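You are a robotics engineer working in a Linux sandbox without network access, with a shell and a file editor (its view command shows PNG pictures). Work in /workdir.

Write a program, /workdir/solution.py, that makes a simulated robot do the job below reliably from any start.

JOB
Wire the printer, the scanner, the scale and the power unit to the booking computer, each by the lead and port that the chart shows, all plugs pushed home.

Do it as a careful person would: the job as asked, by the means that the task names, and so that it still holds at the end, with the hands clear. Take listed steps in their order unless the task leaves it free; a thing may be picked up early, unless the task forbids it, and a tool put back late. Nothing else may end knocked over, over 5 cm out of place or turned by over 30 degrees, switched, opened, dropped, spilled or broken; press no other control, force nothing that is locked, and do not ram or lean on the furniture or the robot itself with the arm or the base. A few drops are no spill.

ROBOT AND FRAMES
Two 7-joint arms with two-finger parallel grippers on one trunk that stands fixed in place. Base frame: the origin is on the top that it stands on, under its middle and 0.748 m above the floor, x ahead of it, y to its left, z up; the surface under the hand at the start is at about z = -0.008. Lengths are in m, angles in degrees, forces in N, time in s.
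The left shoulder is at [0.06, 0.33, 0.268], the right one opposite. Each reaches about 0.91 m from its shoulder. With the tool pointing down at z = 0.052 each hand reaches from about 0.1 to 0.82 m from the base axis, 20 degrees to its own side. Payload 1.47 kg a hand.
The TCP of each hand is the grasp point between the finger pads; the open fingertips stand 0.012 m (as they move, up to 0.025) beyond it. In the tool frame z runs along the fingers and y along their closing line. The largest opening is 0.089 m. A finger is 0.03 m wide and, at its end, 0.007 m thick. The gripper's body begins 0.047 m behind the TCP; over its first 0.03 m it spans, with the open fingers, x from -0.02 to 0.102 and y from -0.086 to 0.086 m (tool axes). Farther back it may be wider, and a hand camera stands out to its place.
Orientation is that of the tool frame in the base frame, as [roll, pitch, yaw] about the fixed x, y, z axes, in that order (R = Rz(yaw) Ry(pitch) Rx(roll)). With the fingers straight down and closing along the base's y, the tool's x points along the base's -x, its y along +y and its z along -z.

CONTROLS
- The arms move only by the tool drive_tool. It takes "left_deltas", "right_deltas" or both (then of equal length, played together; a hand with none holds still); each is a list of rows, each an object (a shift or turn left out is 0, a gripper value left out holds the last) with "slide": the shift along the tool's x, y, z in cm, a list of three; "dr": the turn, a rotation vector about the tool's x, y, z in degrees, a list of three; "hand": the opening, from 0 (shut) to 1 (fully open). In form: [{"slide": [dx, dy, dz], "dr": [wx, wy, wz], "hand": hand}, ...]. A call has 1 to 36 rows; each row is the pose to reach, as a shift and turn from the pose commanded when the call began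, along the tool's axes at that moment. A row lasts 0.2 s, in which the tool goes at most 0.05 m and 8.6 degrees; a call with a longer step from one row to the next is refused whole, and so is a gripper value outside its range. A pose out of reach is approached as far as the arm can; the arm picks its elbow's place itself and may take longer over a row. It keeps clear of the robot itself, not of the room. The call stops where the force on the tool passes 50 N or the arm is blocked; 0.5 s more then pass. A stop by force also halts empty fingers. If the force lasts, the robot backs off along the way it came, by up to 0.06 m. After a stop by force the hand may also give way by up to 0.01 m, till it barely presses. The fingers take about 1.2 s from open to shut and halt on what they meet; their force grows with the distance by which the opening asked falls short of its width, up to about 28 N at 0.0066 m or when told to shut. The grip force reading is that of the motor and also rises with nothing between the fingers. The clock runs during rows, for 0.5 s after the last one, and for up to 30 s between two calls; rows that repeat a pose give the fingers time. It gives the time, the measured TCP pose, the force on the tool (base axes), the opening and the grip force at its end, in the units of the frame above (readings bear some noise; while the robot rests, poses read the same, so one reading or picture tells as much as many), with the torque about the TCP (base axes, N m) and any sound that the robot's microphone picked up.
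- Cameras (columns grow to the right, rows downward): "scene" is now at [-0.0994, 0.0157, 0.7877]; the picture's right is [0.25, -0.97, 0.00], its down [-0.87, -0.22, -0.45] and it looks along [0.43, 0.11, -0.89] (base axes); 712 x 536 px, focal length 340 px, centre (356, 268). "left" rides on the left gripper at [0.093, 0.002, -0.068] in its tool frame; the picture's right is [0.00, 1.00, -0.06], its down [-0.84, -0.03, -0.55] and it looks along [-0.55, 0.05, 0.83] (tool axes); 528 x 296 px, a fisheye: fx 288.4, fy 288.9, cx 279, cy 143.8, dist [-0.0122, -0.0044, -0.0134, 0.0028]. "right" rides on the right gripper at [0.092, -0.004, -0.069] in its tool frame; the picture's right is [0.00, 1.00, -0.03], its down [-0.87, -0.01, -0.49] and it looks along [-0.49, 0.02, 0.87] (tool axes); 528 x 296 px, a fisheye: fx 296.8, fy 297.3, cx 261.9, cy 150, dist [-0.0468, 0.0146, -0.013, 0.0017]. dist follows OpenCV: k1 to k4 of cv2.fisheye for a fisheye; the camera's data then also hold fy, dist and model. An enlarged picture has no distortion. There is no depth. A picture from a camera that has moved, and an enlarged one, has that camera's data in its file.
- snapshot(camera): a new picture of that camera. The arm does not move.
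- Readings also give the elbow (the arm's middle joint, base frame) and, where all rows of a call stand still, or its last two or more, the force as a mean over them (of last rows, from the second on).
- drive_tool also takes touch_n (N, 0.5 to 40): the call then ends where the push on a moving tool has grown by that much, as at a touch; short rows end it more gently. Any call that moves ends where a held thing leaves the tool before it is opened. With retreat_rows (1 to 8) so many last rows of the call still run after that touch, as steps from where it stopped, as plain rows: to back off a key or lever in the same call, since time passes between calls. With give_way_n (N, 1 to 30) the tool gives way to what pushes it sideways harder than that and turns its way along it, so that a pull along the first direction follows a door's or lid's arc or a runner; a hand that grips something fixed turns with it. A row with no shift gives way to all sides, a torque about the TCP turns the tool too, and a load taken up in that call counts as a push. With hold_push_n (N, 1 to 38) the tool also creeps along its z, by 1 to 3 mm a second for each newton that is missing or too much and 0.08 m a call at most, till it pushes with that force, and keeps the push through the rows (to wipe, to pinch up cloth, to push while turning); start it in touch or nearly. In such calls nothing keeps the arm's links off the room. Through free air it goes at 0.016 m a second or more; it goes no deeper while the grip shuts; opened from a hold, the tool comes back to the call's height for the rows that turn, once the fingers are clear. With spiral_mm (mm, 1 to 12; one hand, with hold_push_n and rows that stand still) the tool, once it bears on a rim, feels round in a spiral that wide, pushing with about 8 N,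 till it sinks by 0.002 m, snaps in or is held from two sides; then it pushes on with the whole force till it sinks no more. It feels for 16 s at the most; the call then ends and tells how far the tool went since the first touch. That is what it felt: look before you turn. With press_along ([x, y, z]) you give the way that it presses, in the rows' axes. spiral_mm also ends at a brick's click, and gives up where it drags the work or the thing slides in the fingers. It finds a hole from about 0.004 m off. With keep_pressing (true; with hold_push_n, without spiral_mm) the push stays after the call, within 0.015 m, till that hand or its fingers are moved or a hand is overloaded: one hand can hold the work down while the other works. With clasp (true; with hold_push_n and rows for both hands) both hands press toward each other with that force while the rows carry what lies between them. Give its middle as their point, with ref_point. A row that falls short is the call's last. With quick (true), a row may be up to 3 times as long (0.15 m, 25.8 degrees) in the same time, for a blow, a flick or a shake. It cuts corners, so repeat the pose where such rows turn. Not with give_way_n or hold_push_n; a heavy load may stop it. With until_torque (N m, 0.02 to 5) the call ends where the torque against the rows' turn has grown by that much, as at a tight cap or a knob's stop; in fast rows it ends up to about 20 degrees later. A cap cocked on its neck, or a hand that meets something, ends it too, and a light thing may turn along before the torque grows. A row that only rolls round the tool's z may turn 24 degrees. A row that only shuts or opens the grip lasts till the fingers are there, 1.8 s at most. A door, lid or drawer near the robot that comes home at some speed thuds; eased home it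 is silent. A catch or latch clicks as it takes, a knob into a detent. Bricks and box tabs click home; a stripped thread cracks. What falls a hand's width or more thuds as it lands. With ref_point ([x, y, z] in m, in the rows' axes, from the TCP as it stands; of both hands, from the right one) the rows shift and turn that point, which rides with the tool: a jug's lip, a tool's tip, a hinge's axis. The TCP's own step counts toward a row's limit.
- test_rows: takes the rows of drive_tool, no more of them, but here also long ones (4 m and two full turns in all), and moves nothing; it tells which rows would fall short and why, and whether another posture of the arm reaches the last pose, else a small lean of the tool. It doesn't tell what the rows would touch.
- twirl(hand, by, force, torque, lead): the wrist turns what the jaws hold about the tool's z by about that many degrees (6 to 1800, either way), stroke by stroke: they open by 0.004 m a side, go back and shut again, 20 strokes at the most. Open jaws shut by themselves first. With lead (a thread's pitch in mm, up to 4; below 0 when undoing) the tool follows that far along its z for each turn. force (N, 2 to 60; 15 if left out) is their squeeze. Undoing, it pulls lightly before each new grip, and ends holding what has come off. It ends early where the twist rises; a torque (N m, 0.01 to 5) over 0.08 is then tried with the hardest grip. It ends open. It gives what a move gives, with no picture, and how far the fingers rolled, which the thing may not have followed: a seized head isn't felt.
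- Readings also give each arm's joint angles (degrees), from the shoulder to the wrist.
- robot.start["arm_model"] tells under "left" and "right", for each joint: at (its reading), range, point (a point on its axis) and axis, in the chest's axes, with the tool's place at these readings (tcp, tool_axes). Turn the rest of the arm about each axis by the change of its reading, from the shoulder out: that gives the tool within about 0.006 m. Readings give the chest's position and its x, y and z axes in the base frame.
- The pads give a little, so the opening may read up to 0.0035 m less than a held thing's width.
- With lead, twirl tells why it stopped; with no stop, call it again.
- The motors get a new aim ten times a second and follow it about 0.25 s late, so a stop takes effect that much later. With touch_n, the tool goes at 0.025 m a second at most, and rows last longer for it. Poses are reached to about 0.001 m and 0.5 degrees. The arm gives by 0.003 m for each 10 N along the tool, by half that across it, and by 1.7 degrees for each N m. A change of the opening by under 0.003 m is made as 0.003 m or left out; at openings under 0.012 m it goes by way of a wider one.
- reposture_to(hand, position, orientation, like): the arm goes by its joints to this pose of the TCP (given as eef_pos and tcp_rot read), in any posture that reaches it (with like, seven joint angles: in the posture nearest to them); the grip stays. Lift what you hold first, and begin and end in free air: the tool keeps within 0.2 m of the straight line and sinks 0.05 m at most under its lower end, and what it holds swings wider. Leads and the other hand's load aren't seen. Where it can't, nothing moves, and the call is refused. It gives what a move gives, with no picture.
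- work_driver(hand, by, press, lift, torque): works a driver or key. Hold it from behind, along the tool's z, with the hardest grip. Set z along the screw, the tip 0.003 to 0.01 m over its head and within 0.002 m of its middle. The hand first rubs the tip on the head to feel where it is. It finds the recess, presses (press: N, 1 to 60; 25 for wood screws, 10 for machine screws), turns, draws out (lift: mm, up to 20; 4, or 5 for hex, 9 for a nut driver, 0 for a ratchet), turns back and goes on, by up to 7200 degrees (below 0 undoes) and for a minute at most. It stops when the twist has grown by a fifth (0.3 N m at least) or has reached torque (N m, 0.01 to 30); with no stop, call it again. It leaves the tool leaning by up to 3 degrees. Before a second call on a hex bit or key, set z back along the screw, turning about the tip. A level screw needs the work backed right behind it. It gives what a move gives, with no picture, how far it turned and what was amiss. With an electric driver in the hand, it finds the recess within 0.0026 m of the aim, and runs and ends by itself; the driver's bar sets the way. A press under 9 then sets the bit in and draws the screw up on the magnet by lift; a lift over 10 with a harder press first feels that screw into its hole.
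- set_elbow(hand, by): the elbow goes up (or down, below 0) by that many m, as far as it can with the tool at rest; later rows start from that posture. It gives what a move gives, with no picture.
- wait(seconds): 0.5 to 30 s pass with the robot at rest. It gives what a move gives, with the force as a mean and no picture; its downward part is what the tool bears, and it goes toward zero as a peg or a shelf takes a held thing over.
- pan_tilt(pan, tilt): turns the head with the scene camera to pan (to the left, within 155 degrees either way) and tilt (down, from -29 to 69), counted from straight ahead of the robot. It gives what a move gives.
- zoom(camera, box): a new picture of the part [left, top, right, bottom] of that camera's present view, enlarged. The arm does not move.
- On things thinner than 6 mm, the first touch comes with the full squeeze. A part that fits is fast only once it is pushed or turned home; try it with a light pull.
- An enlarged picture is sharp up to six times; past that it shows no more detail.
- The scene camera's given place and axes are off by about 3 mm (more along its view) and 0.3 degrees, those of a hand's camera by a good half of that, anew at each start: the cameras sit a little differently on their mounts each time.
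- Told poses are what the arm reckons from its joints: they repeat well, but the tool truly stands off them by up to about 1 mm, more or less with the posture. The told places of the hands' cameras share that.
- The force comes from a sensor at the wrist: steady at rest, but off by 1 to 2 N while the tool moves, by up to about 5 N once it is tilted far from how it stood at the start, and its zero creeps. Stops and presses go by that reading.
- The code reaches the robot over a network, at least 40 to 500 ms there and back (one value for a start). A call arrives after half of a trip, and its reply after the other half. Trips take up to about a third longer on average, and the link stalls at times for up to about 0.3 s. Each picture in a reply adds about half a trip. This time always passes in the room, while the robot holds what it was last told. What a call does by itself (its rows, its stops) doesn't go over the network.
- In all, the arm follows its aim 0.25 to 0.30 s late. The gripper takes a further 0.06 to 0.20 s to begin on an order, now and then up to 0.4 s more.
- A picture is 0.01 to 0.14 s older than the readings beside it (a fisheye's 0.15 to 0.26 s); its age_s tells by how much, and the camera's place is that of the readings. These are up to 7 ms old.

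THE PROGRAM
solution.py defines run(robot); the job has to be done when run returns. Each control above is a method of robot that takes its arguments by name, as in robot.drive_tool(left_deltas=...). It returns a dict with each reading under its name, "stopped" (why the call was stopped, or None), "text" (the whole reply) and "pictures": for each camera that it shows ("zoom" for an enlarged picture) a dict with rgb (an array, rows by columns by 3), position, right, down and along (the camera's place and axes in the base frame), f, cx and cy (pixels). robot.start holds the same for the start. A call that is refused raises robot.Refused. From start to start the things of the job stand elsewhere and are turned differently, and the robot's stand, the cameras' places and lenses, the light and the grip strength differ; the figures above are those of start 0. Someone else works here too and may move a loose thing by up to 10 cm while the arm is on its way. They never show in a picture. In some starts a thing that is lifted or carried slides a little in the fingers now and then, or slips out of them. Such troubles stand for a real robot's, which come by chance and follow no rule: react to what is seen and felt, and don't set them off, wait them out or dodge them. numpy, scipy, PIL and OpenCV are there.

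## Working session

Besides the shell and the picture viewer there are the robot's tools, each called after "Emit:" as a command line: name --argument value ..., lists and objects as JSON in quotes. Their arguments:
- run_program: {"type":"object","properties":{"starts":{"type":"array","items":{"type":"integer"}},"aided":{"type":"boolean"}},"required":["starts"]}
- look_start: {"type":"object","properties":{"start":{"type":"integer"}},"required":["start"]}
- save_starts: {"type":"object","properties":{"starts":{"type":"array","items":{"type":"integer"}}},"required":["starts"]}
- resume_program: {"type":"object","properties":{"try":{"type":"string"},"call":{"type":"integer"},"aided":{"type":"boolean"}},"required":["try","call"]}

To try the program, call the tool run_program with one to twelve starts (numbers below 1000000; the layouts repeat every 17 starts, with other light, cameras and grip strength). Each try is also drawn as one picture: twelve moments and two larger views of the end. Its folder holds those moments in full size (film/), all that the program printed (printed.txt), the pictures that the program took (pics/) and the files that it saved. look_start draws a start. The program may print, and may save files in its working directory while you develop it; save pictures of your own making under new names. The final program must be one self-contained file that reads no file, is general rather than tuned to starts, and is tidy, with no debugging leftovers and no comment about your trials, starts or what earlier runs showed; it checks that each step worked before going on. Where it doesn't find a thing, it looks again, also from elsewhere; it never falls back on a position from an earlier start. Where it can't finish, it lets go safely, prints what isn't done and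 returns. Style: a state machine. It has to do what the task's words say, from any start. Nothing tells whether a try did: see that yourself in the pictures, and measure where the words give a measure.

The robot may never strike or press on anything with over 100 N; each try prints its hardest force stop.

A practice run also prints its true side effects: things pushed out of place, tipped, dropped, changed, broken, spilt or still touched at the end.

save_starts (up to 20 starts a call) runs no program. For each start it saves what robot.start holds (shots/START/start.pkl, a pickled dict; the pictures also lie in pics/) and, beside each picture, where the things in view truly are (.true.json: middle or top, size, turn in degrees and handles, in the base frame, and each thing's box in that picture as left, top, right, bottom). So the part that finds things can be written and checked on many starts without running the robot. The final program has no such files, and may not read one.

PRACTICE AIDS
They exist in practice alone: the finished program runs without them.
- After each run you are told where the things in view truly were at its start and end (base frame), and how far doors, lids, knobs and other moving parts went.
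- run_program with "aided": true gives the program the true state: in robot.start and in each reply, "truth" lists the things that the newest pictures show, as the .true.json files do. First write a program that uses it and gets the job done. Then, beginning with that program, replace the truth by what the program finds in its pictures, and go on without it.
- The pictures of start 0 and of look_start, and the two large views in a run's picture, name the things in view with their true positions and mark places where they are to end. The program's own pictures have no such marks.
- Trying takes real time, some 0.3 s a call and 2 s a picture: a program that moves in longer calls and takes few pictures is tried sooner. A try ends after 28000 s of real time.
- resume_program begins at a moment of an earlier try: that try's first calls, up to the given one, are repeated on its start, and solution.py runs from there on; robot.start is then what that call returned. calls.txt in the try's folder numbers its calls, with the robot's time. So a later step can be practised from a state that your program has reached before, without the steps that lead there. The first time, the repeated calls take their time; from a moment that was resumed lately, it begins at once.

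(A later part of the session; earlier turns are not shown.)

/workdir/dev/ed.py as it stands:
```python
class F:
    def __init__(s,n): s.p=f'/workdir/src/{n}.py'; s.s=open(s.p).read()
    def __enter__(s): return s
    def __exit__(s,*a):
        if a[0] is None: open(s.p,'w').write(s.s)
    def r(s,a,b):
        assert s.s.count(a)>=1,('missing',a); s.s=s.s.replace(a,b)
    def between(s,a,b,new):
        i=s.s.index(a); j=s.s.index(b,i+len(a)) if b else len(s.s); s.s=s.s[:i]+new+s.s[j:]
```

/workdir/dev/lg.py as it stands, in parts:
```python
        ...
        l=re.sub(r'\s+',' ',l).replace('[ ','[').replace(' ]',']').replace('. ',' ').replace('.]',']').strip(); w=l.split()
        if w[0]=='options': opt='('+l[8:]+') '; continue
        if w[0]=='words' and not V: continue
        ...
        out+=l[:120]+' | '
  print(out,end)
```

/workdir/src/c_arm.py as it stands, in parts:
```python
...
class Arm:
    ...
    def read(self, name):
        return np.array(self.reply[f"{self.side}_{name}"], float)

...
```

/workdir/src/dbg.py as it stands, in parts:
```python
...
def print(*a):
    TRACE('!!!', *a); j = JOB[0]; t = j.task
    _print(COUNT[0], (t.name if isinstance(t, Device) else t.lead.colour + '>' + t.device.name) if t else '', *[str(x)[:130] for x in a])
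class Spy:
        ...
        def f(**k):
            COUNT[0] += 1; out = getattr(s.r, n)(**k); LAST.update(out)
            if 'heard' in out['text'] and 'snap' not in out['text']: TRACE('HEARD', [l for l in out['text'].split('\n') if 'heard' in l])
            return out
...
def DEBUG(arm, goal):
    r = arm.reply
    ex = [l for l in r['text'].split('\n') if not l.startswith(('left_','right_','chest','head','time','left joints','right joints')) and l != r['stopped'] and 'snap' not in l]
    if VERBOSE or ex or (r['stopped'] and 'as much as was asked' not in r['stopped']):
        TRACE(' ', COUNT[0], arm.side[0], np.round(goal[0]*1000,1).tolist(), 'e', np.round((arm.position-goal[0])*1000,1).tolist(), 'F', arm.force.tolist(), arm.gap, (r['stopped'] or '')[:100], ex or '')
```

```bash
cd /workdir && python dev/lg.py 017 17,24
```

```text
== 17 (layout 0) L0 R0  29 COMPUTE: L0  72 SCALE: R0 seated SCALE [-4.9 -220.7 0] 0.79 | port 0.96 [0 -3 -0.4] |  99 SCANNER: LIFT L0 L1  140 PRINTER: LIFT L0 look [-9 1.8] 0.4 | L0  181 POWER U: LIFT R0 R0 
230 Y>COMPU: DRAW L0 way out 49 [-19 7] | 
246 Y>SCALE: R0 plug 0.61 [-3 -2] 0 T[2.8 -0.6 -0.2] 0.8 90 | push 12.4:11 16.7:20* [2 0.1] | moved SCALE [3.4 -0.2 0] -2.7 | 
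306 O>SCANN: L2 blk 3.5:13 | push 4.9:15 9.0:20* [0.3 -1.5] | 
374 B>POWER: L0 port 1.0 [0 -2.2 -2.4] | push 7.5:12 9.5:20* [1.2 0.1] | 
433 W>PRINT: SEARCH L0 search 0.31 [(0.32, [0.21, 0.52]), (0.14, [0.07, 0.4])] | L3f blk 1.9:10 | blk 2.1:11 | blk 2.4:13 | blk 2.2:11 | blk 0.1:11 | blk 0.4:9 | blk 0.2:10 | blk 0.2:9 | !!! push_plug: the plug does not go into its port | 
558 W>PRINT: DRAW L0 way out 95 [10 17] | 
574 W>PRINT: L1 blk 2.5:17 | blk -0.1:11 | blk -0.0:9 | blk 1.8:11 | blk 0.1:12 | blk -0.1:11 | blk 0.1:11 | blk -0.0:12 | !!! push_plug: the plug does not go into its port | 
688 W>PRINT: DRAW L0 way out 93 [-15 13] | 
704 W>PRINT: L1 blk 2.9:17 | blk 2.6:13 | blk 2.8:13 | blk 2.7:13 | blk 0.4:11 | blk 3.1:16 | blk 0.3:11 | blk 0.7:11 | !!! push_plug: the plug does not go into its port | 
831 W>PRINT: DRAW L0 way out 95 [-10 17] | 
847 W>PRINT: L1 blk 2.5:13 | blk 1.8:10 | blk 2.7:13 | blk 2.8:12 | blk 0.6:10 | blk 0.5:9 | blk 0.5:11 | blk 0.3:9 | !!! push_plug: the plug does not go into its port | 
965 Y>COMPU: L0 push 9.0:19 13.2:20* [1 -0.1] | 
1023 W>COMPU: R1 plug 0.44 [-5 -2] 0 T[2.6 -0.9 -0.7] 0.1 90 | ahead None tips 4.7 | push 4.4:13 9.3:18* [-0.5 0] | 
1079 O>COMPU: R0 plug 0.42 [-4 -2] 0 T[2.8 -1.6 -0.7] 1.1 90 | ahead 36 tips 0.6 | out 20.4 | !!! aim_plug: the plug's tip does not meet the front where it should | moved COMPUTER [-10.3 5.3 0] -5.2 |  1119 COMPUTE: L0 port 0.18 [0 -12 1.4] | !!! find_ports: a port is not where it should be |  1172 COMPUTE: L0 
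1221 O>COMPU: SEARCH L0 search 0.09 [(0.14, [0.36, 0.09])] | DRAW R0 plug 0.33 [1 2] -3 T[0.4 -1.3 3.3] -1.5 78 | way out 62 [9 49] | 1235 r [365.6, 140.4, 26.1] e [-6.8, -35.0, 1.2] F [0.9, -0.1, -0.4] 0.0 stopped in row 5 (right hand): the force on the | 1236 r [358.8, 105.4, 67.3] e [0.5, -1.3, -0.2] F [1.5, -0.1, -0.9] 0.0 ['stops so far: 1, the hardest at 50 N'] | 1237 r [354.3, 98.8, 270.0] e [-0.1, -1.6, 0.4] F [1.5, -0.1, -1.0] 0.0 ['stops so far: 1, the hardest at 50 N'] | 
1242 O>COMPU: DRAW L0 1245 l [371.6, 96.9, 150.0] e [0.5, 0.4, -0.2] F [0.3, 0.7, -0.7] 0.0443 ['stops so far: 1, the hardest at 50 N'] | way out 51 [7 39] | 1247 l [369.0, 97.0, 150.0] e [1.2, 0.3, 0.1] F [0.6, 0.6, -0.8] 0.0 ['stops so far: 1, the hardest at 50 N'] | 1248 l [369.0, 97.0, 72.3] e [0.7, 0.9, -0.3] F [0.3, 0.6, -0.8] 0.0 ['stops so far: 1, the hardest at 50 N'] | 1249 l [369.0, 97.0, 19.3] e [1.3, 1.1, 7.9] F [0.2, 0.9, -0.1] 0.0 stopped in row 21 (left hand): the force on the tool | 1250 l [370.3, 98.1, 25.9] e [0.0, 0.0, 1.2] F [-0.2, 1.3, 1.9] 0.0 ['stops so far: 1, the hardest at 50 N'] | 1251 l [377.2, 137.5, 25.9] e [-1.6, -12.7, 1.2] F [0.8, 1.0, 0.7] 0.0 stopped in row 7 (left hand): the force on the to | 1252 l [375.6, 124.8, 67.1] e [-0.5, -0.9, 0.6] F [0.2, 0.4, -0.5] 0.0 ['stops so far: 2, the hardest at 57 N'] | 1253 l [375.6, 124.8, 270.0] e [-0.5, 0.8, 0.2] F [0.4, 0.4, -1.1] 0.0 ['stops so far: 2, the hardest at 57 N'] | 
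1258 O>COMPU: DRAW L0 1261 l [374.2, 112.6, 150.0] e [0.5, 0.7, 0.3] F [0.5, 0.6, -0.8] 0.0441 ['stops so far: 2, the hardest at 57 N'] | way out 54 [-7 39] | 1263 l [366.1, 110.7, 150.0] e [0.5, 0.6, 0.4] F [0.5, 0.6, -0.9] 0.0 ['stops so far: 2, the hardest at 57 N'] | 1264 l [366.1, 110.7, 72.3] e [-0.1, 0.3, -0.2] F [0.4, 0.7, -0.7] 0.0 ['stops so far: 2, the hardest at 57 N'] | 1265 l [366.1, 110.7, 19.3] e [0.4, -0.4, 7.8] F [0.2, 0.6, 0.1] 0.0 stopped in row 21 (left hand): the force on the too | 1266 l [366.5, 110.3, 25.8] e [0.1, 0.0, 1.2] F [-0.3, 1.0, 2.0] 0.0 ['stops so far: 2, the hardest at 57 N'] | 1267 l [359.6, 149.7, 25.8] e [1.0, -7.3, 0.8] F [0.3, 0.8, -0.5] 0.0 stopped in row 8 (left hand): the force on the too | 1268 l [360.6, 142.4, 66.6] e [0.1, 0.0, 0.7] F [0.9, 0.5, -0.7] 0.0 ['stops so far: 3, the hardest at 57 N'] | 1269 l [360.6, 142.4, 270.0] e [-0.4, 0.1, 1.2] F [0.4, 0.6, -0.6] 0.0 ['stops so far: 3, the hardest at 57 N'] | 
1274 B>COMPU: L2f 1281 l [157.9, 120.4, 150.0] e [-0.2, 0.4, 0.0] F [0.5, 0.6, -0.8] 0.0441 ['stops so far: 3, the hardest at 57 N'] | 1283 l [155.5, 120.0, 150.0] e [0.1, 0.2, -0.2] F [0.6, 0.6, -0.5] 0.0221 ['stops so far: 3, the hardest at 57 N'] | 1284 l [155.5, 120.0, 77.6] e [0.0, 0.9, -0.1] F [0.2, 0.7, -0.7] 0.0221 ['stops so far: 3, the hardest at 57 N'] | 1285 l [155.5, 120.0, 37.6] e [-0.6, 1.5, -0.1] F [0.4, 0.7, -0.6] 0.0221 ['stops so far: 3, the hardest at 57 N'] | 1286 l [155.5, 120.0, 37.6] e [-0.6, 1.4, -0.1] F [0.3, 0.6, -0.5] 0.0221 ['stops so far: 3, the hardest at 57 N'] | 1287 l [156.0, 118.6, 37.6] e [0.3, 1.4, 0.2] F [0.2, 0.7, -0.9] 0.0221 ['stops so far: 3, the hardest at 57 N'] | 1288 l [155.2, 118.6, 37.3] e [-0.0, 0.9, 0.4] F [0.4, 0.7, -0.4] 0.0221 ['stops so far: 3, the hardest at 57 N']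 | 1289 l [155.2, 118.6, 17.3] e [-0.2, 1.0, 0.4] F [0.4, 0.7, -0.5] 0.0221 ['stops so far: 3, the hardest at 57 N'] | 1290 l [155.2, 118.6, 17.3] e [-0.2, 1.0, 0.4] F [0.4, 0.7, -0.6] 0.0128 ['stops so far: 3, the hardest at 57 N'] | 1292 l [155.5, 120.0, 17.7] e [-0.7, 0.4, 0.1] F [0.3, 0.6, -0.5] 0.0128 ['stops so far: 3, the hardest at 57 N'] | 1293 l [155.5, 120.0, 57.7] e [0.2, 0.8, 0.2] F [0.3, 0.7, -0.8] 0.0128 ['stops so far: 3, the hardest at 57 N'] | 1294 l [155.5, 120.0, 57.7] e [0.1, 0.8, 0.1] F [0.3, 0.7, -0.8] 0.0128 ['stops so far: 3, the hardest at 57 N'] | 1295 l [234.5, 69.4, 57.7] e [0.5, 1.3, -0.1] F [0.4, 0.5, -0.9] 0.0132 ['stops so far: 3, the hardest at 57 N'] | 1296 l [316.1, 22.3, 57.7] e [0.3, 1.5, -0.5] F [0.4, 0.6, -0.7] 0.0132 ['stops so far: 3, the hardest at 57 N'] | 1297 l [378.1, 23.3, 57.7] e [0.4, 2.1, -0.5] F [0.4, 0.7, -0.7] 0.0132 ['stops so far: 3, the hardest at 57 N'] | 1298 l [378.1, 23.3, 37.2] e [0.3, 2.1, -0.6] F [0.4, 0.4, -0.7] 0.0132 ['stops so far: 3, the hardest at 57 N'] | 1299 l [378.1, 23.3, 37.2] e [0.3, 2.0, -0.5] F [0.5, 0.5, -0.7] 0.0132 ['stops so far: 3, the hardest at 57 N'] | 1300 l [377.8, 21.2, 37.7] e [0.3, 2.0, -1.0] F [0.4, 0.8, -1.0] 0.0132 ['stops so far: 3, the hardest at 57 N'] | 1301 l [377.8, 21.3, 38.2] e [0.2, 1.9, -0.6] F [0.3, 0.7, -0.7] 0.0132 ['stops so far: 3, the hardest at 57 N'] | 1302 l [403.8, 21.7, 38.2] e [-11.4, 1.4, -0.4] F [-0.5, 0.5, -0.7] 0.0132 stopped in row 9 (left hand): the force on th | 1303 l [390.9, 23.1, 37.8] e [0.6, 0.1, 0.2] F [0.3, 0.8, -0.7] 0.0132 ['stops so far: 3, the hardest at 57 N'] | 1304 l [390.3, 23.0, 37.6] e [0.2, 0.1, 0.1] F [0.3, 0.6, -0.8] 0.0132 ['stops so far: 3, the hardest at 57 N'] | 1305 l [390.7, 22.9, 37.7] e [-0.0, 0.3, 0.0] F [0.2, 0.7, -0.7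] 0.0132 ['stops so far: 3, the hardest at 57 N'] | 1307 l [390.4, 23.3, 47.2] e [0.4, 0.0, -0.3] F [0.5, 0.6, -1.0] 0.0128 ['stops so far: 3, the hardest at 57 N'] | 1308 l [390.0, 23.2, 47.5] e [0.7, 0.4, 0.3] F [0.3, 0.5, -0.8] 0.0128 ['stops so far: 3, the hardest at 57 N'] | 1309 l [389.7, 22.9, 46.9] e [0.0, 0.2, -0.1] F [0.3, 0.9, -0.8] 0.0128 ['stops so far: 3, the hardest at 57 N'] | 1310 l [391.2, 22.9, 46.9] e [0.6, 0.8, -0.3] F [0.3, 0.4, -0.9] 0.0128 ['stops so far: 3, the hardest at 57 N'] | 1311 l [392.7, 22.8, 46.9] e [0.1, 0.1, -0.4] F [0.2, 0.5, -0.9] 0.0128 ['stops so far: 3, the hardest at 57 N'] | 1312 l [394.2, 22.7, 46.9] e [-0.7, 0.4, -0.6] F [-1.2, 1.1, -0.8] 0.0128 ['stops so far: 3, the hardest at 57 N'] | 1313 l [395.7, 22.8, 46.9] e [-1.5, 0.4, 0.2] F [-4.3, 1.0, 0.3] 0.0128 ['stops so far: 3, the hardest at 57 N'] | 1314 l [397.2, 22.9, 47.1] e [-2.9, 0.2, 0.1] F [-7.0, 2.6, 1.3] 0.0128 ['stops so far: 3, the hardest at 57 N'] | 1315 l [398.7, 23.4, 47.5] e [-1.9, 0.9, -0.2] F [-5.1, 2.7, 0.9] 0.0128 ['stops so far: 3, the hardest at 57 N'] | 1316 l [400.2, 24.0, 47.8] e [-3.1, 0.3, -0.5] F [-6.5, 2.8, 1.2] 0.0128 ['stops so far: 3, the hardest at 57 N'] | 1317 l [401.7, 24.6, 48.2] e [-3.7, -0.1, -0.7] F [-7.6, 0.7, -0.6] 0.0128 ['stops so far: 3, the hardest at 57 N'] | 1318 l [403.2, 24.6, 48.3] e [-3.1, -0.0, -1.0] F [-6.1, 0.8, -1.0] 0.0128 ['stops so far: 3, the hardest at 57 N'] | 1319 l [404.7, 24.7, 48.2] e [-3.7, -0.1, -0.9] F [-6.5, 0.5, -1.0] 0.0128 ['stops so far: 3, the hardest at 57 N'] | 1320 l [406.2, 24.6, 48.2] e [-4.4, -0.1, -0.6] F [-8.5, 2.5, -0.3] 0.0128 ['stops so far: 3, the hardest at 57 N'] | 1321 l [407.7, 25.1, 48.3] e [-5.9, -0.5, -0.7] F [-10.6, 1.0, -0.2] 0.0128 ['stops so far: 3, the hardest at 57 N'] | 1322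 l [409.2, 25.2, 48.4] e [-7.3, -0.7, -0.6] F [-13.3, 2.3, 0.9] 0.0128 ['stops so far: 3, the hardest at 57 N'] | 1323 l [410.7, 25.7, 48.8] e [-8.8, -1.1, -1.0] F [-16.0, 0.7, 1.1] 0.0128 ['stops so far: 3, the hardest at 57 N'] | 1324 l [412.2, 25.8, 49.1] e [-10.4, -1.4, -1.4] F [-19.9, 2.5, 2.6] 0.0128 ['stops so far: 3, the hardest at 57 N'] | push 7.7:6 9.4:20* [1 0.5] | 1325 l [401.8, 24.4, 47.7] e [0.0, 0.2, 0.0] F [0.7, -2.0, -0.9] 0.0128 ['stops so far: 3, the hardest at 57 N'] | 1326 l [401.8, 24.4, 47.7] e [0.0, 0.5, -0.3] F [0.2, 0.8, -0.6] 0.0221 ['stops so far: 3, the hardest at 57 N'] | 1327 l [397.8, 24.3, 77.7] e [0.5, 0.7, -0.4] F [0.4, 0.7, -0.6] 0.0221 ['stops so far: 3, the hardest at 57 N'] | 1328 l [397.8, 24.3, 117.7] e [0.1, 0.7, -0.6] F [0.5, 0.7, -0.6] 0.0221 ['stops so far: 3, the hardest at 57 N'] | 1329 l [397.8, 24.3, 270.0] e [0.1, 1.1, 0.2] F [0.4, 0.3, -0.2] 0.0221 ['stops so far: 3, the hardest at 57 N'] | 
1338 O>COMPU: L0 1341 l [360.1, 117.9, 150.0] e [0.2, 0.2, -0.2] F [0.3, 0.6, -0.7] 0.0441 ['stops so far: 3, the hardest at 57 N'] | 1343 l [362.9, 119.7, 150.0] e [0.6, 0.0, -0.1] F [0.1, 0.4, -0.8] 0.0269 ['stops so far: 3, the hardest at 57 N'] | 1344 l [362.9, 119.7, 77.6] e [0.9, 0.0, -0.6] F [0.3, 0.9, -0.7] 0.0269 ['stops so far: 3, the hardest at 57 N'] | 1345 l [362.9, 119.7, 37.6] e [0.6, -0.2, -0.6] F [0.5, 0.7, -0.5] 0.0269 ['stops so far: 3, the hardest at 57 N'] | 1346 l [362.9, 119.7, 37.6] e [0.7, -0.3, -0.4] F [0.4, 0.7, -0.6] 0.0269 ['stops so far: 3, the hardest at 57 N'] | 1347 l [362.2, 120.0, 37.9] e [0.2, -0.9, -0.8] F [0.7, 0.7, -0.8] 0.0269 ['stops so far: 3, the hardest at 57 N'] | 1348 l [362.7, 120.5, 38.4] e [0.5, -0.3, -0.3] F [0.4, 0.4, -0.7] 0.0269 ['stops so far: 3, the hardest at 57 N'] | 1349 l [362.7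, 120.5, 18.4] e [1.0, -0.2, 0.0] F [0.5, 0.8, -0.5] 0.0269 ['stops so far: 3, the hardest at 57 N'] | 1350 l [351.3, 116.7, 18.4] e [0.8, -0.2, 0.0] F [0.6, 0.9, -0.7] 0.0269 ['stops so far: 3, the hardest at 57 N'] | 1351 l [357.0, 118.6, 18.4] e [0.6, -0.5, -0.7] F [0.4, 0.8, -0.6] 0.0269 ['stops so far: 3, the hardest at 57 N'] | ahead 6 tips 1.4 | 1352 l [357.0, 118.6, 18.4] e [0.6, -0.5, -0.6] F [0.7, 0.4, -0.5] 0.0181 ['stops so far: 3, the hardest at 57 N'] | 1354 l [357.2, 117.8, 17.7] e [0.7, -0.6, 0.3] F [0.5, 0.7, -0.6] 0.0181 ['stops so far: 3, the hardest at 57 N'] | 1355 l [357.2, 117.8, 57.7] e [0.4, -0.6, -0.2] F [0.6, 0.7, -1.0] 0.0181 ['stops so far: 3, the hardest at 57 N'] | 1356 l [314.9, 117.1, 57.7] e [0.4, -0.5, -0.3] F [0.9, 0.7, -0.9] 0.0181 ['stops so far: 3, the hardest at 57 N'] | 1357 l [314.7, 114.3, 57.7] e [0.8, -0.3, -0.6] F [0.9, 0.6, -0.9] 0.0181 ['stops so far: 3, the hardest at 57 N'] | 1358 l [377.7, 115.3, 57.7] e [0.9, -0.1, -0.1] F [0.4, 0.6, -0.8] 0.0181 ['stops so far: 3, the hardest at 57 N'] | 1359 l [377.7, 115.3, 38.2] e [0.6, -0.2, -0.7] F [0.6, 0.7, -0.5] 0.0181 ['stops so far: 3, the hardest at 57 N'] | 1360 l [377.7, 115.3, 38.2] e [0.7, -0.3, -0.5] F [0.6, 0.7, -0.5] 0.0181 ['stops so far: 3, the hardest at 57 N'] | 1361 l [377.0, 115.5, 38.7] e [0.3, -0.6, -0.1] F [0.5, 0.3, -0.8] 0.0181 ['stops so far: 3, the hardest at 57 N'] | 1362 l [377.4, 115.9, 38.3] e [0.9, -0.9, 0.2] F [0.7, 0.6, -0.7] 0.0181 ['stops so far: 3, the hardest at 57 N'] | 1363 l [403.4, 116.3, 38.3] e [-6.5, -0.3, -0.3] F [-0.2, 0.7, -1.0] 0.0181 stopped in row 11 (left hand): the force on  | 1364 l [395.4, 116.0, 38.0] e [0.1, 0.0, 0.1] F [0.5, 0.6, -0.7] 0.0181 ['stops so far: 3, the hardest at 57 N'] | out -0.7 | !!! aim_plug: the plug's tip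 does not meet the front where it should | 1366 l [319.7, 114.4, 48.2] e [-0.2, 0.0, -0.4] F [1.2, 1.0, -0.7] 0.0181 ['stops so far: 3, the hardest at 57 N'] | 1367 l [319.7, 114.4, 16.7] e [0.4, -0.2, 1.2] F [-0.3, 1.5, 3.6] 0.0181 ['stops so far: 3, the hardest at 57 N'] | 1368 l [319.7, 114.4, 16.7] e [0.4, -0.1, 1.2] F [0.4, 0.9, -0.5] 0.03 ['stops so far: 3, the hardest at 57 N'] | 1369 l [319.7, 114.4, 56.7] e [-0.5, 0.3, 0.3] F [0.7, 0.8, -0.7] 0.03 ['stops so far: 3, the hardest at 57 N'] | 1370 l [319.7, 114.4, 96.7] e [-0.6, 0.6, 0.4] F [0.7, 0.8, -0.9] 0.03 ['stops so far: 3, the hardest at 57 N'] | 1371 l [319.7, 114.4, 270.0] e [-0.8, -0.1, 0.6] F [0.7, 1.2, -0.7] 0.03 ['stops so far: 3, the hardest at 57 N'] | 
1376 O>COMPU: DRAW L0 1379 l [341.5, 102.1, 150.0] e [-0.2, -0.2, 0.2] F [0.5, 0.9, -0.5] 0.0441 ['stops so far: 3, the hardest at 57 N'] | plug 0.28 [-2 -1] 7 T[0.5 1.3 4.3] -6.6 71 | way out 81 [-5 30] | 1381 l [339.2, 100.8, 150.0] e [0.2, -0.3, 0.2] F [0.6, 0.8, -0.9] 0.0 ['stops so far: 3, the hardest at 57 N'] | 1382 l [339.2, 100.8, 72.3] e [-0.1, 0.1, -0.2] F [0.5, 0.7, -0.6] 0.0 ['stops so far: 3, the hardest at 57 N'] | 1383 l [339.2, 100.8, 19.3] e [0.6, -0.5, 8.3] F [0.7, 1.0, 0.7] 0.0 stopped in row 21 (left hand): the force on the too | 1384 l [339.8, 100.3, 26.3] e [-0.5, 0.4, 0.7] F [0.5, 1.0, 2.4] 0.0 ['stops so far: 3, the hardest at 57 N'] | 1385 l [334.6, 129.8, 26.3] e [-0.2, -0.5, 0.9] F [0.3, -1.3, 3.4] 0.0 ['stops so far: 3, the hardest at 57 N'] | 1386 l [334.6, 129.8, 66.3] e [-0.7, 0.7, 0.2] F [0.2, 0.7, -1.1] 0.0 ['stops so far: 3, the hardest at 57 N'] | 1387 l [334.6, 129.8, 270.0] e [-1.1, 0.4, -0.1] F [0.7, 0.3, -0.8] 0.0 ['stops so far: 3, the hardest at 57 N'] | 
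1392 W>PRINT: DRAW L0 1395 l [326.5, 442.2, 150.0] e [0.5, -0.1, 0.0] F [0.5, 1.1, -0.6] 0.0443 ['stops so far: 3, the hardest at 57 N'] | way out 95 [-15 -13] | 1397 l [320.2, 438.8, 150.0] e [0.6, 0.7, 0.0] F [0.5, 0.9, -0.8] 0.0 ['stops so far: 3, the hardest at 57 N'] | 1398 l [320.2, 438.8, 72.3] e [0.6, 0.6, 0.0] F [0.5, 0.9, -0.9] 0.0 ['stops so far: 3, the hardest at 57 N'] | 1399 l [320.2, 438.8, 19.3] e [0.9, 0.7, 7.9] F [0.8, 1.0, 0.1] 0.0 stopped in row 21 (left hand): the force on the tool | 1400 l [321.1, 439.5, 25.9] e [0.0, 0.0, 1.3] F [-0.1, 0.4, 2.9] 0.0 ['stops so far: 3, the hardest at 57 N'] | 1401 l [305.8, 426.6, 25.9] e [1.8, 0.5, 1.2] F [2.3, 1.3, 1.7] 0.0 ['stops so far: 3, the hardest at 57 N'] | 1402 l [305.8, 426.6, 65.9] e [-0.2, -0.2, -0.1] F [0.3, 0.7, -0.7] 0.0 ['stops so far: 3, the hardest at 57 N'] | 1403 l [305.8, 426.6, 270.0] e [-0.6, -1.4, -0.3] F [0.3, 0.8, -0.6] 0.0 ['stops so far: 3, the hardest at 57 N'] | !!! Not done: the WHITE lead at the PRINTER, the ORANGE lead at the COMPUTER. |  1401 t2063
< truncated lines 24-42 >
...] e [-0.3, 0.1, 0.7] F [0.0, -0.2, -0.1] 0.0172 ['stops so far: 1, the hardest at 50 N'] | port 0.44 [0 0.4 -0.8] | 1143 r [348.5, -480.3, 53.8] e [-0.1, -0.4, 1.0] F [0.1, -0.2, -0.2] 0.0172 ['stops so far: 1, the hardest at 50 N'] | 1144 r [348.6, -479.9, 52.8] e [-0.2, -0.6, 0.8] F [0.0, 0.0, 0.1] 0.0172 ['stops so far: 1, the hardest at 50 N'] | 1145 r [350.1, -479.9, 52.8] e [-0.4, -0.4, 0.6] F [-0.3, 0.0, -0.3] 0.0172 ['stops so far: 1, the hardest at 50 N'] | 1146 r [351.6, -479.9, 52.7] e [-0.6, -0.4, 0.8] F [-0.1, -0.3, -0.2] 0.0172 ['stops so far: 1, the hardest at 50 N'] | 1147 r [353.1, -480.0, 52.7] e [-0.9, -0.6, 1.0] F [-1.5, -2.1, 1.1] 0.0168 ['stops so far: 1, the hardest at 50 N'] | 1148 r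 [354.6, -480.6, 52.9] e [-1.6, -0.2, 1.1] F [-4.1, -1.0, 1.7] 0.0168 ['stops so far: 1, the hardest at 50 N'] | 1149 r [356.1, -480.9, 53.2] e [-2.2, -0.2, 0.6] F [-5.2, -0.5, 1.4] 0.0168 ['stops so far: 1, the hardest at 50 N'] | 1150 r [357.6, -481.1, 53.4] e [-1.4, 0.2, 0.2] F [-3.8, -0.5, 0.8] 0.0168 ['stops so far: 1, the hardest at 50 N'] | 1151 r [359.1, -481.3, 53.6] e [-2.8, 0.4, 0.2] F [-4.8, -0.3, -0.8] 0.0168 ['stops so far: 1, the hardest at 50 N'] | 1152 r [360.6, -481.3, 53.4] e [-3.1, 0.4, 0.4] F [-7.5, 0.9, 2.2] 0.0168 ['stops so far: 1, the hardest at 50 N'] | 1153 r [362.1, -481.1, 53.8] e [-4.4, -0.0, 0.1] F [-8.2, 0.7, 0.9] 0.0168 ['stops so far: 1, the hardest at 50 N'] | 1154 r [363.6, -480.9, 54.0] e [-5.9, -0.1, -0.3] F [-11.0, 0.1, 0.7] 0.0168 ['stops so far: 1, the hardest at 50 N'] | 1155 r [365.1, -480.8, 54.1] e [-6.7, -0.3, -0.4] F [-13.0, -0.1, 1.6] 0.0168 ['stops so far: 1, the hardest at 50 N'] | 1156 r [366.6, -480.9, 54.4] e [-6.1, -0.0, -0.4] F [-11.2, -0.5, 0.8] 0.0168 ['stops so far: 1, the hardest at 50 N'] | 1157 r [368.1, -481.0, 54.5] e [-4.8, -0.1, -0.8] F [-9.5, -0.5, -1.9] 0.0168 ['stops so far: 1, the hardest at 50 N'] | 1158 r [369.6, -481.2, 54.1] e [-6.2, 0.3, -0.4] F [-11.6, 0.4, 1.6] 0.0168 ['stops so far: 1, the hardest at 50 N'] | 1159 r [371.1, -481.1, 54.4] e [-7.6, -0.0, -0.7] F [-15.7, 1.0, 2.4] 0.0168 ['stops so far: 1, the hardest at 50 N'] | 1160 r [372.6, -480.8, 54.9] e [-9.1, -0.2, -1.1] F [-17.9, 0.7, 0.6] 0.0168 ['stops so far: 1, the hardest at 50 N'] | 1161 r [374.1, -480.6, 55.0] e [-10.5, -0.4, -1.2] F [-20.7, 0.4, 2.0] 0.0168 ['stops so far: 1, the hardest at 50 N'] | push 10.0:11 13.1:21* [-0.7 0] | 1162 r [363.6, -481.0, 53.8] e [0.0, 0.1, 0.1] F [-0.6, -0.7, -2.8] 0.0168 ['stops so far: 1, the hardest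 at 50 N'] | 1163 r [363.6, -481.0, 53.8] e [-0.2, 0.1, 1.1] F [0.0, -0.1, 0.0] 0.026 ['stops so far: 1, the hardest at 50 N'] | 1164 r [359.6, -481.0, 83.8] e [0.1, -0.0, 0.7] F [-0.3, -0.4, -0.1] 0.026 ['stops so far: 1, the hardest at 50 N'] | 1165 r [359.6, -481.0, 123.8] e [-0.4, 0.1, 1.0] F [-0.4, -0.1, -0.2] 0.026 ['stops so far: 1, the hardest at 50 N'] | 1166 r [359.6, -481.0, 270.0] e [-0.6, -0.3, 1.4] F [-0.2, -0.1, -0.4] 0.026 ['stops so far: 1, the hardest at 50 N'] | 
1175 W>PRINT: DRAW R0 1178 r [371.4, -131.6, 150.0] e [0.5, -0.9, 0.1] F [-0.1, -0.2, 0.1] 0.044 ['stops so far: 1, the hardest at 50 N'] | way out 18 [-56 -21] | 1180 r [360.8, -127.2, 150.0] e [1.2, -0.5, 0.1] F [0.3, -0.3, 0.2] 0.0 ['stops so far: 1, the hardest at 50 N'] | 1181 r [360.8, -127.2, 79.5] e [0.9, -0.3, 0.1] F [0.1, -0.3, 0.1] 0.0 ['stops so far: 1, the hardest at 50 N'] | 1182 r [360.8, -127.2, 26.5] e [1.6, 0.4, 7.7] F [0.2, -0.5, 0.7] 0.0 stopped in row 21 (right hand): the force on the t | 1183 r [362.4, -126.8, 32.9] e [-0.2, -0.4, 1.3] F [0.6, 0.7, 3.0] 0.0 ['stops so far: 1, the hardest at 50 N'] | 1184 r [306.0, -147.3, 32.9] e [34.1, 11.0, 1.5] F [0.3, -0.2, 1.0] 0.0 stopped in row 7 (right hand): the force on the  | 1185 r [340.1, -136.3, 74.4] e [0.5, 0.2, 0.5] F [0.0, 0.1, -0.1] 0.0 ['stops so far: 2, the hardest at 50 N'] | 1186 r [340.1, -136.3, 270.0] e [-0.6, 0.0, 0.2] F [-0.2, -0.3, 0.2] 0.0 ['stops so far: 2, the hardest at 50 N'] | 
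1191 W>COMPU: SEARCH R0 1194 r [300.0, -222.4, 270.0] e [-0.1, -0.6, -0.2] F [0.0, 0.0, 0.4] 0.0872 ['stops so far: 2, the hardest at 50 N'] | search -0.28 [(0.14, [0.16, -0.38])] | R0 1198 r [300.0, -511.4, 270.0] e [0.4, 0.4, 0.1] F [0.0, -0.2, 0.3] 0.0888 ['stops so far: 2, the hardest at 50 N'] | search -0.45 [(0.36, [0.15, -0.42]), (0.31, [0.36, -0.13])] | DRAW R2f short:row 1: the arm would meet the robot's body; s | R2f short:row 2: the arm would meet the robot's body; s | R2f short:row 2: the arm would meet the robot's body; s | R2f short:row 1: the arm would meet the robot's body; s | R4f short:row 2: the arm would meet the robot's body; s | REEL L0 short:row 1: the arm would meet the other arm; shor | L0 refused left [53 9 23 100 -4 72 -28] [53 9 24 100 -4 72 -33] | L0 short:row 1: the arm would meet the other arm; shor | L0 1239 l [204.0, -167.9, 150.0] e [-0.4, 0.7, 0.6] F [0.7, 1.2, -0.6] 0.0444 ['stops so far: 2, the hardest at 50 N'] | reel [0.205 -0.162 -0.002] [0.084 0.036 0] | 1241 l [190.2, -205.3, 150.0] e [5.0, 14.7, 0.2] F [0.3, 1.3, -0.2] 0.0136 ['left hand out of reach, approached as far a | !!! reel_in: a pose is out of the left arm's reach | 1242 l [195.2, -190.6, 150.2] e [-0.1, 0.1, -0.1] F [0.3, 1.2, -0.2] 0.0256 ['stops so far: 2, the hardest at 50 N'] | 1243 l [195.2, -190.6, 190.2] e [-0.1, 0.1, -40.1] F [0.4, 1.2, -0.1] 0.0256 ['left hand out of reach, approached as far | 1244 l [190.7, -173.2, 270.0] e [4.4, -17.3, -119.9] F [0.3, 1.2, -0.2] 0.0256 ['left hand out of reach, approached as f | 
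1250 W>PRINT: DRAW R0 1253 r [364.8, -134.5, 150.0] e [-0.3, -0.7, -0.3] F [0.1, -0.5, 0.3] 0.044 ['stops so far: 2, the hardest at 50 N'] | way out 25 [-54 -45] | 1255 r [360.1, -130.1, 150.0] e [0.2, -0.5, -0.4] F [0.0, -0.3, 0.1] 0.0 ['stops so far: 2, the hardest at 50 N'] | 1256 r [360.1, -130.1, 79.5] e [1.0, 0.1, 0.6] F [0.1, -0.1, -0.1] 0.0 ['stops so far: 2, the hardest at 50 N'] | 1257 r [360.1, -130.1, 26.5] e [0.6, -0.3, 7.6] F [-0.2, -0.3, 0.7] 0.0 stopped in row 21 (right hand): the force on the | 1258 r [360.7, -130.4, 32.8] e [0.0, 0.0, 1.3] F [-0.9, -0.8, 2.9] 0.0 ['stops so far: 2, the hardest at 50 N'] | 1259 r [307.1, -175.4, 32.8] e [29.8, 25.6, 1.5] F [0.3, 0.2, 1.4] 0.0 stopped in row 8 (right hand): the force on the t | 1260 r [336.9, -149.8, 74.3] e [-0.4, 0.6, 0.0] F [0.2, -0.5, 0.0] 0.0 ['stops so far: 3, the hardest at 62 N'] | 1261 r [336.9, -149.8, 270.0] e [-0.6, 0.0, 0.3] F [-0.1, -0.3, 0.1] 0.0 ['stops so far: 3, the hardest at 62 N'] | 
1266 W>COMPU: DRAW L0 1269 l [356.8, -142.1, 150.0] e [0.9, -0.1, 0.1] F [0.7, 0.6, -0.6] 0.0444 ['stops so far: 3, the hardest at 62 N'] | way out 33 [-46 -39] | 1271 l [352.1, -138.2, 150.0] e [0.9, -0.2, 0.2] F [0.2, 1.0, -0.1] 0.0 ['stops so far: 3, the hardest at 62 N'] | 1272 l [352.1, -138.2, 79.5] e [0.5, 0.1, -0.1] F [0.6, 1.2, -0.2] 0.0 ['stops so far: 3, the hardest at 62 N'] | 1273 l [352.1, -138.2, 26.5] e [1.2, -0.3, 7.9] F [1.0, 0.7, 0.8] 0.0 stopped in row 21 (left hand): the force on the to | 1274 l [353.3, -138.5, 33.1] e [-0.2, 0.1, 1.3] F [0.2, 1.8, 2.7] 0.0 ['stops so far: 3, the hardest at 62 N'] | 1275 l [307.3, -177.1, 33.1] e [36.0, 29.9, 1.4] F [0.0, 0.9, 0.3] 0.0 stopped in row 5 (left hand): the force on the to | 1276 l [343.3, -147.2, 74.5] e [-0.2, -0.2, 0.4] F [0.7, 1.3, -0.5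] 0.0 ['stops so far: 4, the hardest at 62 N'] | 1277 l [325.4, -117.1, 270.0] e [-0.4, 1.2, 0.0] F [0.8, 1.2, -0.5] 0.0 ['stops so far: 4, the hardest at 62 N'] | 
1282 W>PRINT: SEARCH R0 1285 r [300.0, -354.4, 270.0] e [0.2, 0.0, -0.2] F [0.2, -0.5, 0.4] 0.084 ['stops so far: 4, the hardest at 62 N'] | search -0.29 [(0.38, [0.15, -0.42]), (0.34, [0.35, -0.14])] | DRAW L0 1290 l [352.6, -138.5, 150.0] e [0.3, -0.1, -0.1] F [0.1, 0.7, 0.0] 0.0448 ['stops so far: 4, the hardest at 62 N'] | way out 34 [-46 -39] | 1292 l [350.9, -141.6, 150.0] e [0.2, -0.1, 0.1] F [0.4, 1.2, 0.1] 0.0 ['stops so far: 4, the hardest at 62 N'] | 1293 l [350.9, -141.6, 79.5] e [0.2, 0.7, -0.3] F [0.4, 0.9, -0.3] 0.0 ['stops so far: 4, the hardest at 62 N'] | 1294 l [350.9, -141.6, 26.5] e [0.9, -0.1, 7.8] F [0.5, 0.8, 0.9] 0.0 stopped in row 21 (left hand): the force on the to | 1295 l [351.8, -141.7, 33.0] e [0.1, -0.2, 1.3] F [0.4, 0.8, 2.7] 0.0 ['stops so far: 4, the hardest at 62 N'] | 1296 l [305.8, -180.3, 33.0] e [36.2, 29.9, 1.4] F [0.3, 1.2, 0.6] 0.0 stopped in row 5 (left hand): the force on the to | 1297 l [342.0, -150.4, 74.4] e [-0.3, 0.9, 0.0] F [0.8, 1.1, -0.7] 0.0 ['stops so far: 5, the hardest at 62 N'] | 1298 l [323.2, -118.4, 270.0] e [-0.4, 0.2, 0.2] F [0.3, 0.9, -0.7] 0.0 ['stops so far: 5, the hardest at 62 N'] | 
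1303 W>COMPU: DRAW L0 1306 l [353.6, -148.5, 150.0] e [0.0, 0.4, -0.1] F [0.9, 1.3, -0.1] 0.044 ['stops so far: 5, the hardest at 62 N'] | way out 36 [-46 -39] | 1308 l [348.8, -144.6, 150.0] e [0.7, 0.4, 0.7] F [0.8, 1.3, -0.1] 0.0 ['stops so far: 5, the hardest at 62 N'] | 1309 l [348.8, -144.6, 79.5] e [0.1, 0.8, -0.1] F [0.6, 1.1, -0.1] 0.0 ['stops so far: 5, the hardest at 62 N'] | 1310 l [348.8, -144.6, 26.5] e [-0.1, 0.1, 8.0] F [0.6, 0.9, 0.3] 0.0 stopped in row 21 (left hand): the force on the to | 1311 l [348.7, -144.5, 33.2] e [0.0, 0.0, 1.3] F [0.2, 2.0, 2.3] 0.0 ['stops so far: 5, the hardest at 62 N'] | 1312 l [302.7, -183.1, 33.2] e [-0.7, 0.7, 1.2] F [0.4, 2.3, 3.3] 0.0 ['stops so far: 5, the hardest at 62 N'] | 1313 l [302.7, -183.1, 73.2] e [0.2, 0.8, -0.7] F [0.6, 0.6, -0.5] 0.0 ['stops so far: 5, the hardest at 62 N'] | 1314 l [282.3, -140.0, 270.0] e [0.9, 0.9, 1.0] F [1.1, 1.1, 0.0] 0.0 ['stops so far: 5, the hardest at 62 N'] | 
1319 W>PRINT: SEARCH R0 1322 r [300.0, -228.4, 270.0] e [-0.3, -0.4, -0.2] F [0.4, -0.4, 0.3] 0.0888 ['stops so far: 5, the hardest at 62 N'] | search -0.29 [(0.54, [0.33, -0.17])] | L0 1327 l [300.0, 172.7, 270.0] e [0.1, 0.9, 0.3] F [0.7, 1.1, -0.8] 0.0888 ['stops so far: 5, the hardest at 62 N'] | search 0.23 [] | R0 1332 r [300.0, -67.3, 270.0] e [0.0, -0.9, 0.8] F [0.4, -0.4, 0.1] 0.0888 ['stops so far: 5, the hardest at 62 N'] | search -0.01 [] | REEL !!! reel_in: neither the WHITE plug nor its cord can be got at | 1334 r [300.0, -67.3, 270.0] e [0.0, -0.9, 0.8] F [0.4, -0.6, 0.4] 0.0888 ['stops so far: 5, the hardest at 62 N'] | 
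1339 W>COMPU: DRAW L0 1343 l [329.9, -177.2, 150.0] e [-0.1, -0.4, -0.1] F [0.6, 0.9, -0.6] 0.0452 ['stops so far: 5, the hardest at 62 N'] | way out 59 [-30 0] | 1345 l [325.4, -172.9, 150.0] e [0.2, -0.3, 0.4] F [0.7, 0.9, -0.2] 0.0 ['stops so far: 5, the hardest at 62 N'] | 1346 l [325.4, -172.9, 79.5] e [0.1, -0.7, 0.4] F [1.0, 0.6, 0.0] 0.0 ['stops so far: 5, the hardest at 62 N'] | 1347 l [325.4, -172.9, 26.5] e [0.1, -1.1, 7.8] F [0.8, 0.4, -0.3] 0.0 stopped in row 21 (left hand): the force on the t | 1348 l [325.5, -174.0, 33.0] e [0.0, 0.0, 1.3] F [0.0, 1.3, 1.8] 0.0 ['stops so far: 5, the hardest at 62 N'] | 1349 l [295.5, -174.0, 33.0] e [13.4, 0.3, 1.4] F [1.0, 0.6, 0.1] 0.0 stopped in row 6 (left hand): the force on the too | 1350 l [308.9, -173.7, 74.4] e [-0.1, 0.7, 0.2] F [0.6, 0.9, -0.5] 0.0 ['stops so far: 6, the hardest at 62 N'] | 1351 l [290.3, -136.1, 270.0] e [-0.2, 0.3, 0.0] F [0.1, 1.1, -0.7] 0.0 ['stops so far: 6, the hardest at 62 N'] | 
1357 W>COMPU: DRAW L0 1361 l [327.3, -175.6, 150.0] e [-0.1, 0.3, 0.6] F [0.4, 0.9, -0.6] 0.0444 ['stops so far: 6, the hardest at 62 N'] | way out 62 [-47 -17] | 1363 l [322.5, -171.3, 150.0] e [0.1, 0.3, 0.2] F [0.5, 0.5, -0.4] 0.0 ['stops so far: 6, the hardest at 62 N'] | 1364 l [322.5, -171.3, 79.5] e [-0.1, 0.2, 0.5] F [0.6, 1.1, -0.3] 0.0 ['stops so far: 6, the hardest at 62 N'] | 1365 l [322.5, -171.3, 26.5] e [0.6, 0.0, 7.9] F [0.7, 0.5, 0.0] 0.0 stopped in row 21 (left hand): the force on the too | 1366 l [323.1, -171.3, 33.1] e [0.1, -0.1, 1.3] F [0.0, 1.4, 2.0] 0.0 ['stops so far: 6, the hardest at 62 N'] | 1367 l [276.1, -188.4, 33.1] e [44.5, 17.3, 1.3] F [1.0, 0.5, 0.1] 0.0 stopped in row 3 (left hand): the force on the to | 1368 l [320.6, -171.1, 74.4] e [0.0, -0.2, 0.1] F [0.7, 1.0, -0.8] 0.0 ['stops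 so far: 7, the hardest at 62 N'] | 1369 l [299.9, -131.3, 270.0] e [-0.2, -0.2, 0.3] F [0.6, 1.0, -0.6] 0.0 ['stops so far: 7, the hardest at 62 N'] | 
1375 W>COMPU: DRAW L0 1379 l [328.8, -173.6, 150.0] e [-0.9, -0.9, -0.6] F [0.7, 0.9, -0.6] 0.044 ['stops so far: 7, the hardest at 62 N'] | way out 60 [-28 -10] | 1381 l [325.2, -170.3, 150.0] e [-1.4, -1.0, -0.3] F [0.6, 0.6, -0.5] 0.0 ['stops so far: 7, the hardest at 62 N'] | 1382 l [325.2, -170.3, 79.5] e [-1.1, -0.7, -0.8] F [0.4, 0.7, -0.1] 0.0 ['stops so far: 7, the hardest at 62 N'] | 1383 l [325.2, -170.3, 26.5] e [-1.1, -1.5, 8.0] F [0.1, 1.0, 0.4] 0.0 stopped in row 21 (left hand): the force on the t | 1384 l [324.1, -171.8, 33.2] e [0.4, 0.4, 1.3] F [-0.5, 0.2, 1.9] 0.0 ['stops so far: 7, the hardest at 62 N'] | 1385 l [295.9, -182.1, 33.2] e [0.1, 0.8, -0.7] F [1.1, 0.8, -0.6] 0.0 ['stops so far: 7, the hardest at 62 N'] | 1386 l [295.9, -182.1, 73.2] e [0.2, 0.9, -0.2] F [0.7, 0.8, -0.7] 0.0 ['stops so far: 7, the hardest at 62 N'] | 1387 l [277.6, -142.2, 270.0] e [-1.0, 1.5, -0.5] F [0.6, 0.5, -0.2] 0.0 ['stops so far: 7, the hardest at 62 N'] | 
1393 W>COMPU: R3f 1400 r [318.4, -170.8, 150.0] e [0.1, -0.2, 0.1] F [0.4, -0.6, 0.3] 0.0448 ['stops so far: 7, the hardest at 62 N'] | 1402 r [314.4, -166.6, 150.0] e [-0.3, -0.2, 0.1] F [0.6, -0.5, 0.0] 0.0268 ['stops so far: 7, the hardest at 62 N'] | 1403 r [314.4, -166.6, 84.8] e [-0.6, 0.1, 0.4] F [0.4, -0.6, 0.4] 0.0268 ['stops so far: 7, the hardest at 62 N'] | 1404 r [314.4, -166.6, 44.8] e [-0.7, -0.3, 0.1] F [0.5, -0.4, 0.4] 0.0268 ['stops so far: 7, the hardest at 62 N'] | 1405 r [314.4, -166.6, 44.8] e [-0.6, -0.3, 0.2] F [0.6, -0.5, 0.3] 0.0268 ['stops so far: 7, the hardest at 62 N'] | 1406 r [314.9, -166.3, 44.6] e [-0.7, 0.4, 0.2] F [0.4, -0.5,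 0.3] 0.0268 ['stops so far: 7, the hardest at 62 N'] | 1407 r [315.1, -167.1, 44.6] e [-0.7, -0.4, 0.4] F [0.5, -0.4, 0.5] 0.0268 ['stops so far: 7, the hardest at 62 N'] | 1408 r [315.1, -167.1, 24.6] e [-0.6, -0.2, 0.4] F [0.4, -0.5, 0.3] 0.0268 ['stops so far: 7, the hardest at 62 N'] | 1409 r [315.1, -167.1, 24.6] e [-0.5, -0.3, 0.4] F [0.3, -0.1, 0.2] 0.0204 ['stops so far: 7, the hardest at 62 N'] | gap 0.0204 | !!! fetch_plug: the plug is not squarely in the fingers | 1411 r [315.1, -167.1, 24.6] e [-0.5, -0.3, 0.4] F [0.4, -0.4, 0.2] 0.0328 ['stops so far: 7, the hardest at 62 N'] | 1412 r [315.1, -167.1, 64.6] e [-0.2, 0.7, 0.2] F [0.6, -0.5, 0.5] 0.0328 ['stops so far: 7, the hardest at 62 N'] | 1413 r [315.1, -167.1, 270.0] e [-0.3, 0.8, 0.5] F [0.7, -0.7, 0.3] 0.0328 ['stops so far: 7, the hardest at 62 N'] | !!! Not done: the WHITE lead at the PRINTER, the WHITE lead at the COMPUTER. |  1411 t2118
```

```bash
cd /workdir && python - <<'E'
import sys; sys.path.insert(0,'dev')
from ed import F
with F('dbg') as f: f.r("'left joints','right joints'))","'left joints','right joints','stops so far'))")
s=open('dev/lg.py').read()
s=s.replace("        if w[0]=='options'","""        if w[0].isdigit():
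            if 'as much' in l or not ('stopped' in l or 'reach' in l): continue
            out+=f"{w[0]} {'REACH' if 'reach' in l else 'STOP '+l.split('hand):')[-1][18:40]} | "; continue
        if w[0]=='options'""").replace("print(out,end)","print(out[:int(os.environ.get('N',3500))],end)")
open('dev/lg.py','w').write(s)
E
grep -n "def draw_plug_out" -A32 tmp/src_016/*job.py | tail -14; grep -n "def press_in" -A26 tmp/src_016/*job.py | tail -20; grep -h "stopped" runs/017_start24/log.txt | grep -v "as much" | cut -c1-220 | head -2
```

```text
246-    def shift_plug(self):
247-        """Lays a plug from which no arm gets to the port on a bare spot nearer to it."""
248-        port = self.task
249-        port.failures += 0.5
250-        spots = self.bare_spots(port.place.world(level_grid(np.arange(-0.17, -0.09, 0.01), port.side * np.arange(-0.04, 0.07, 0.01), -PORT_HEIGHT)))
251-        goals = [Place(spots[0], port.place.heading + share * self.turn_to_port()) for share in (0.4, 0.7, 1.0)]
252-        goal = goals[self.begin([self.way_to(goal) for goal in goals])]
253-        self.look_at_plug()
254-        self.route = self.way_to(goal)
255-        self.pick_and_carry()
256-        self.way_back = self.route[-1:]
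257-        self.put_down(port.lead.opening)
258-        return self.choose
259-
576-            force, advance = (arm.force - self.free_force) @ mouth.axes, mouth.local(arm.position)[0]
577-            log.append(f"{advance * 1000:.1f}:{-force[0]:.0f}"); PUSHLOG(self, mouth, force)
578-            if "snap" in arm.reply["text"] or "click" in arm.reply["text"] or -force[0] > 40:
579-                TRACE("push", " ".join(log), (mouth.local(arm.position) * 1000).round(1))
580-                if advance > depth - 0.002:
581-                    return True
582-                break
583-            if -force[0] > 10 and advance < 0.002:
584-                TRACE("blocked", " ".join(log))
585-                break
586-            straighten = rotation_matrix(0.7 * rotation_vector(axes @ arm.pose[1].T))
587-            arm.move(arm.aim[0] + mouth.axes @ (0.0015, 0.0003 * force[1], 0.0002 * force[2]), straighten @ arm.aim[1], rest=2)
588-        arm.move(mouth.at(-0.002, *mouth.local(arm.position)[1:]), axes, step=0.003)
589-        return False
590-
591-    def put_down(self, opening):
592-        """Takes what is held along the way back, lets go of it on the desk and lifts the hand off."""
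593-        arm = self.arm
594-        (position, axes), *between = self.way_back
595-        self.way_back = []
     1061 r [299.0, -183.7, 33.2] e [50.8, 43.4, 1.4] F [0.1, 0.4, 1.2] 0.0 stopped in row 4 (right hand): the force on the tool passed its limit at 50 N (the readings are from ['stops so far: 1, the hardest at 50 N']
     1184 r [306.0, -147.3, 32.9] e [34.1, 11.0, 1.5] F [0.3, -0.2, 1.0] 0.0 stopped in row 7 (right hand): the force on the tool passed its limit at 50 N (the readings are from ['stops so far: 2, the hardest at 50 N']
```

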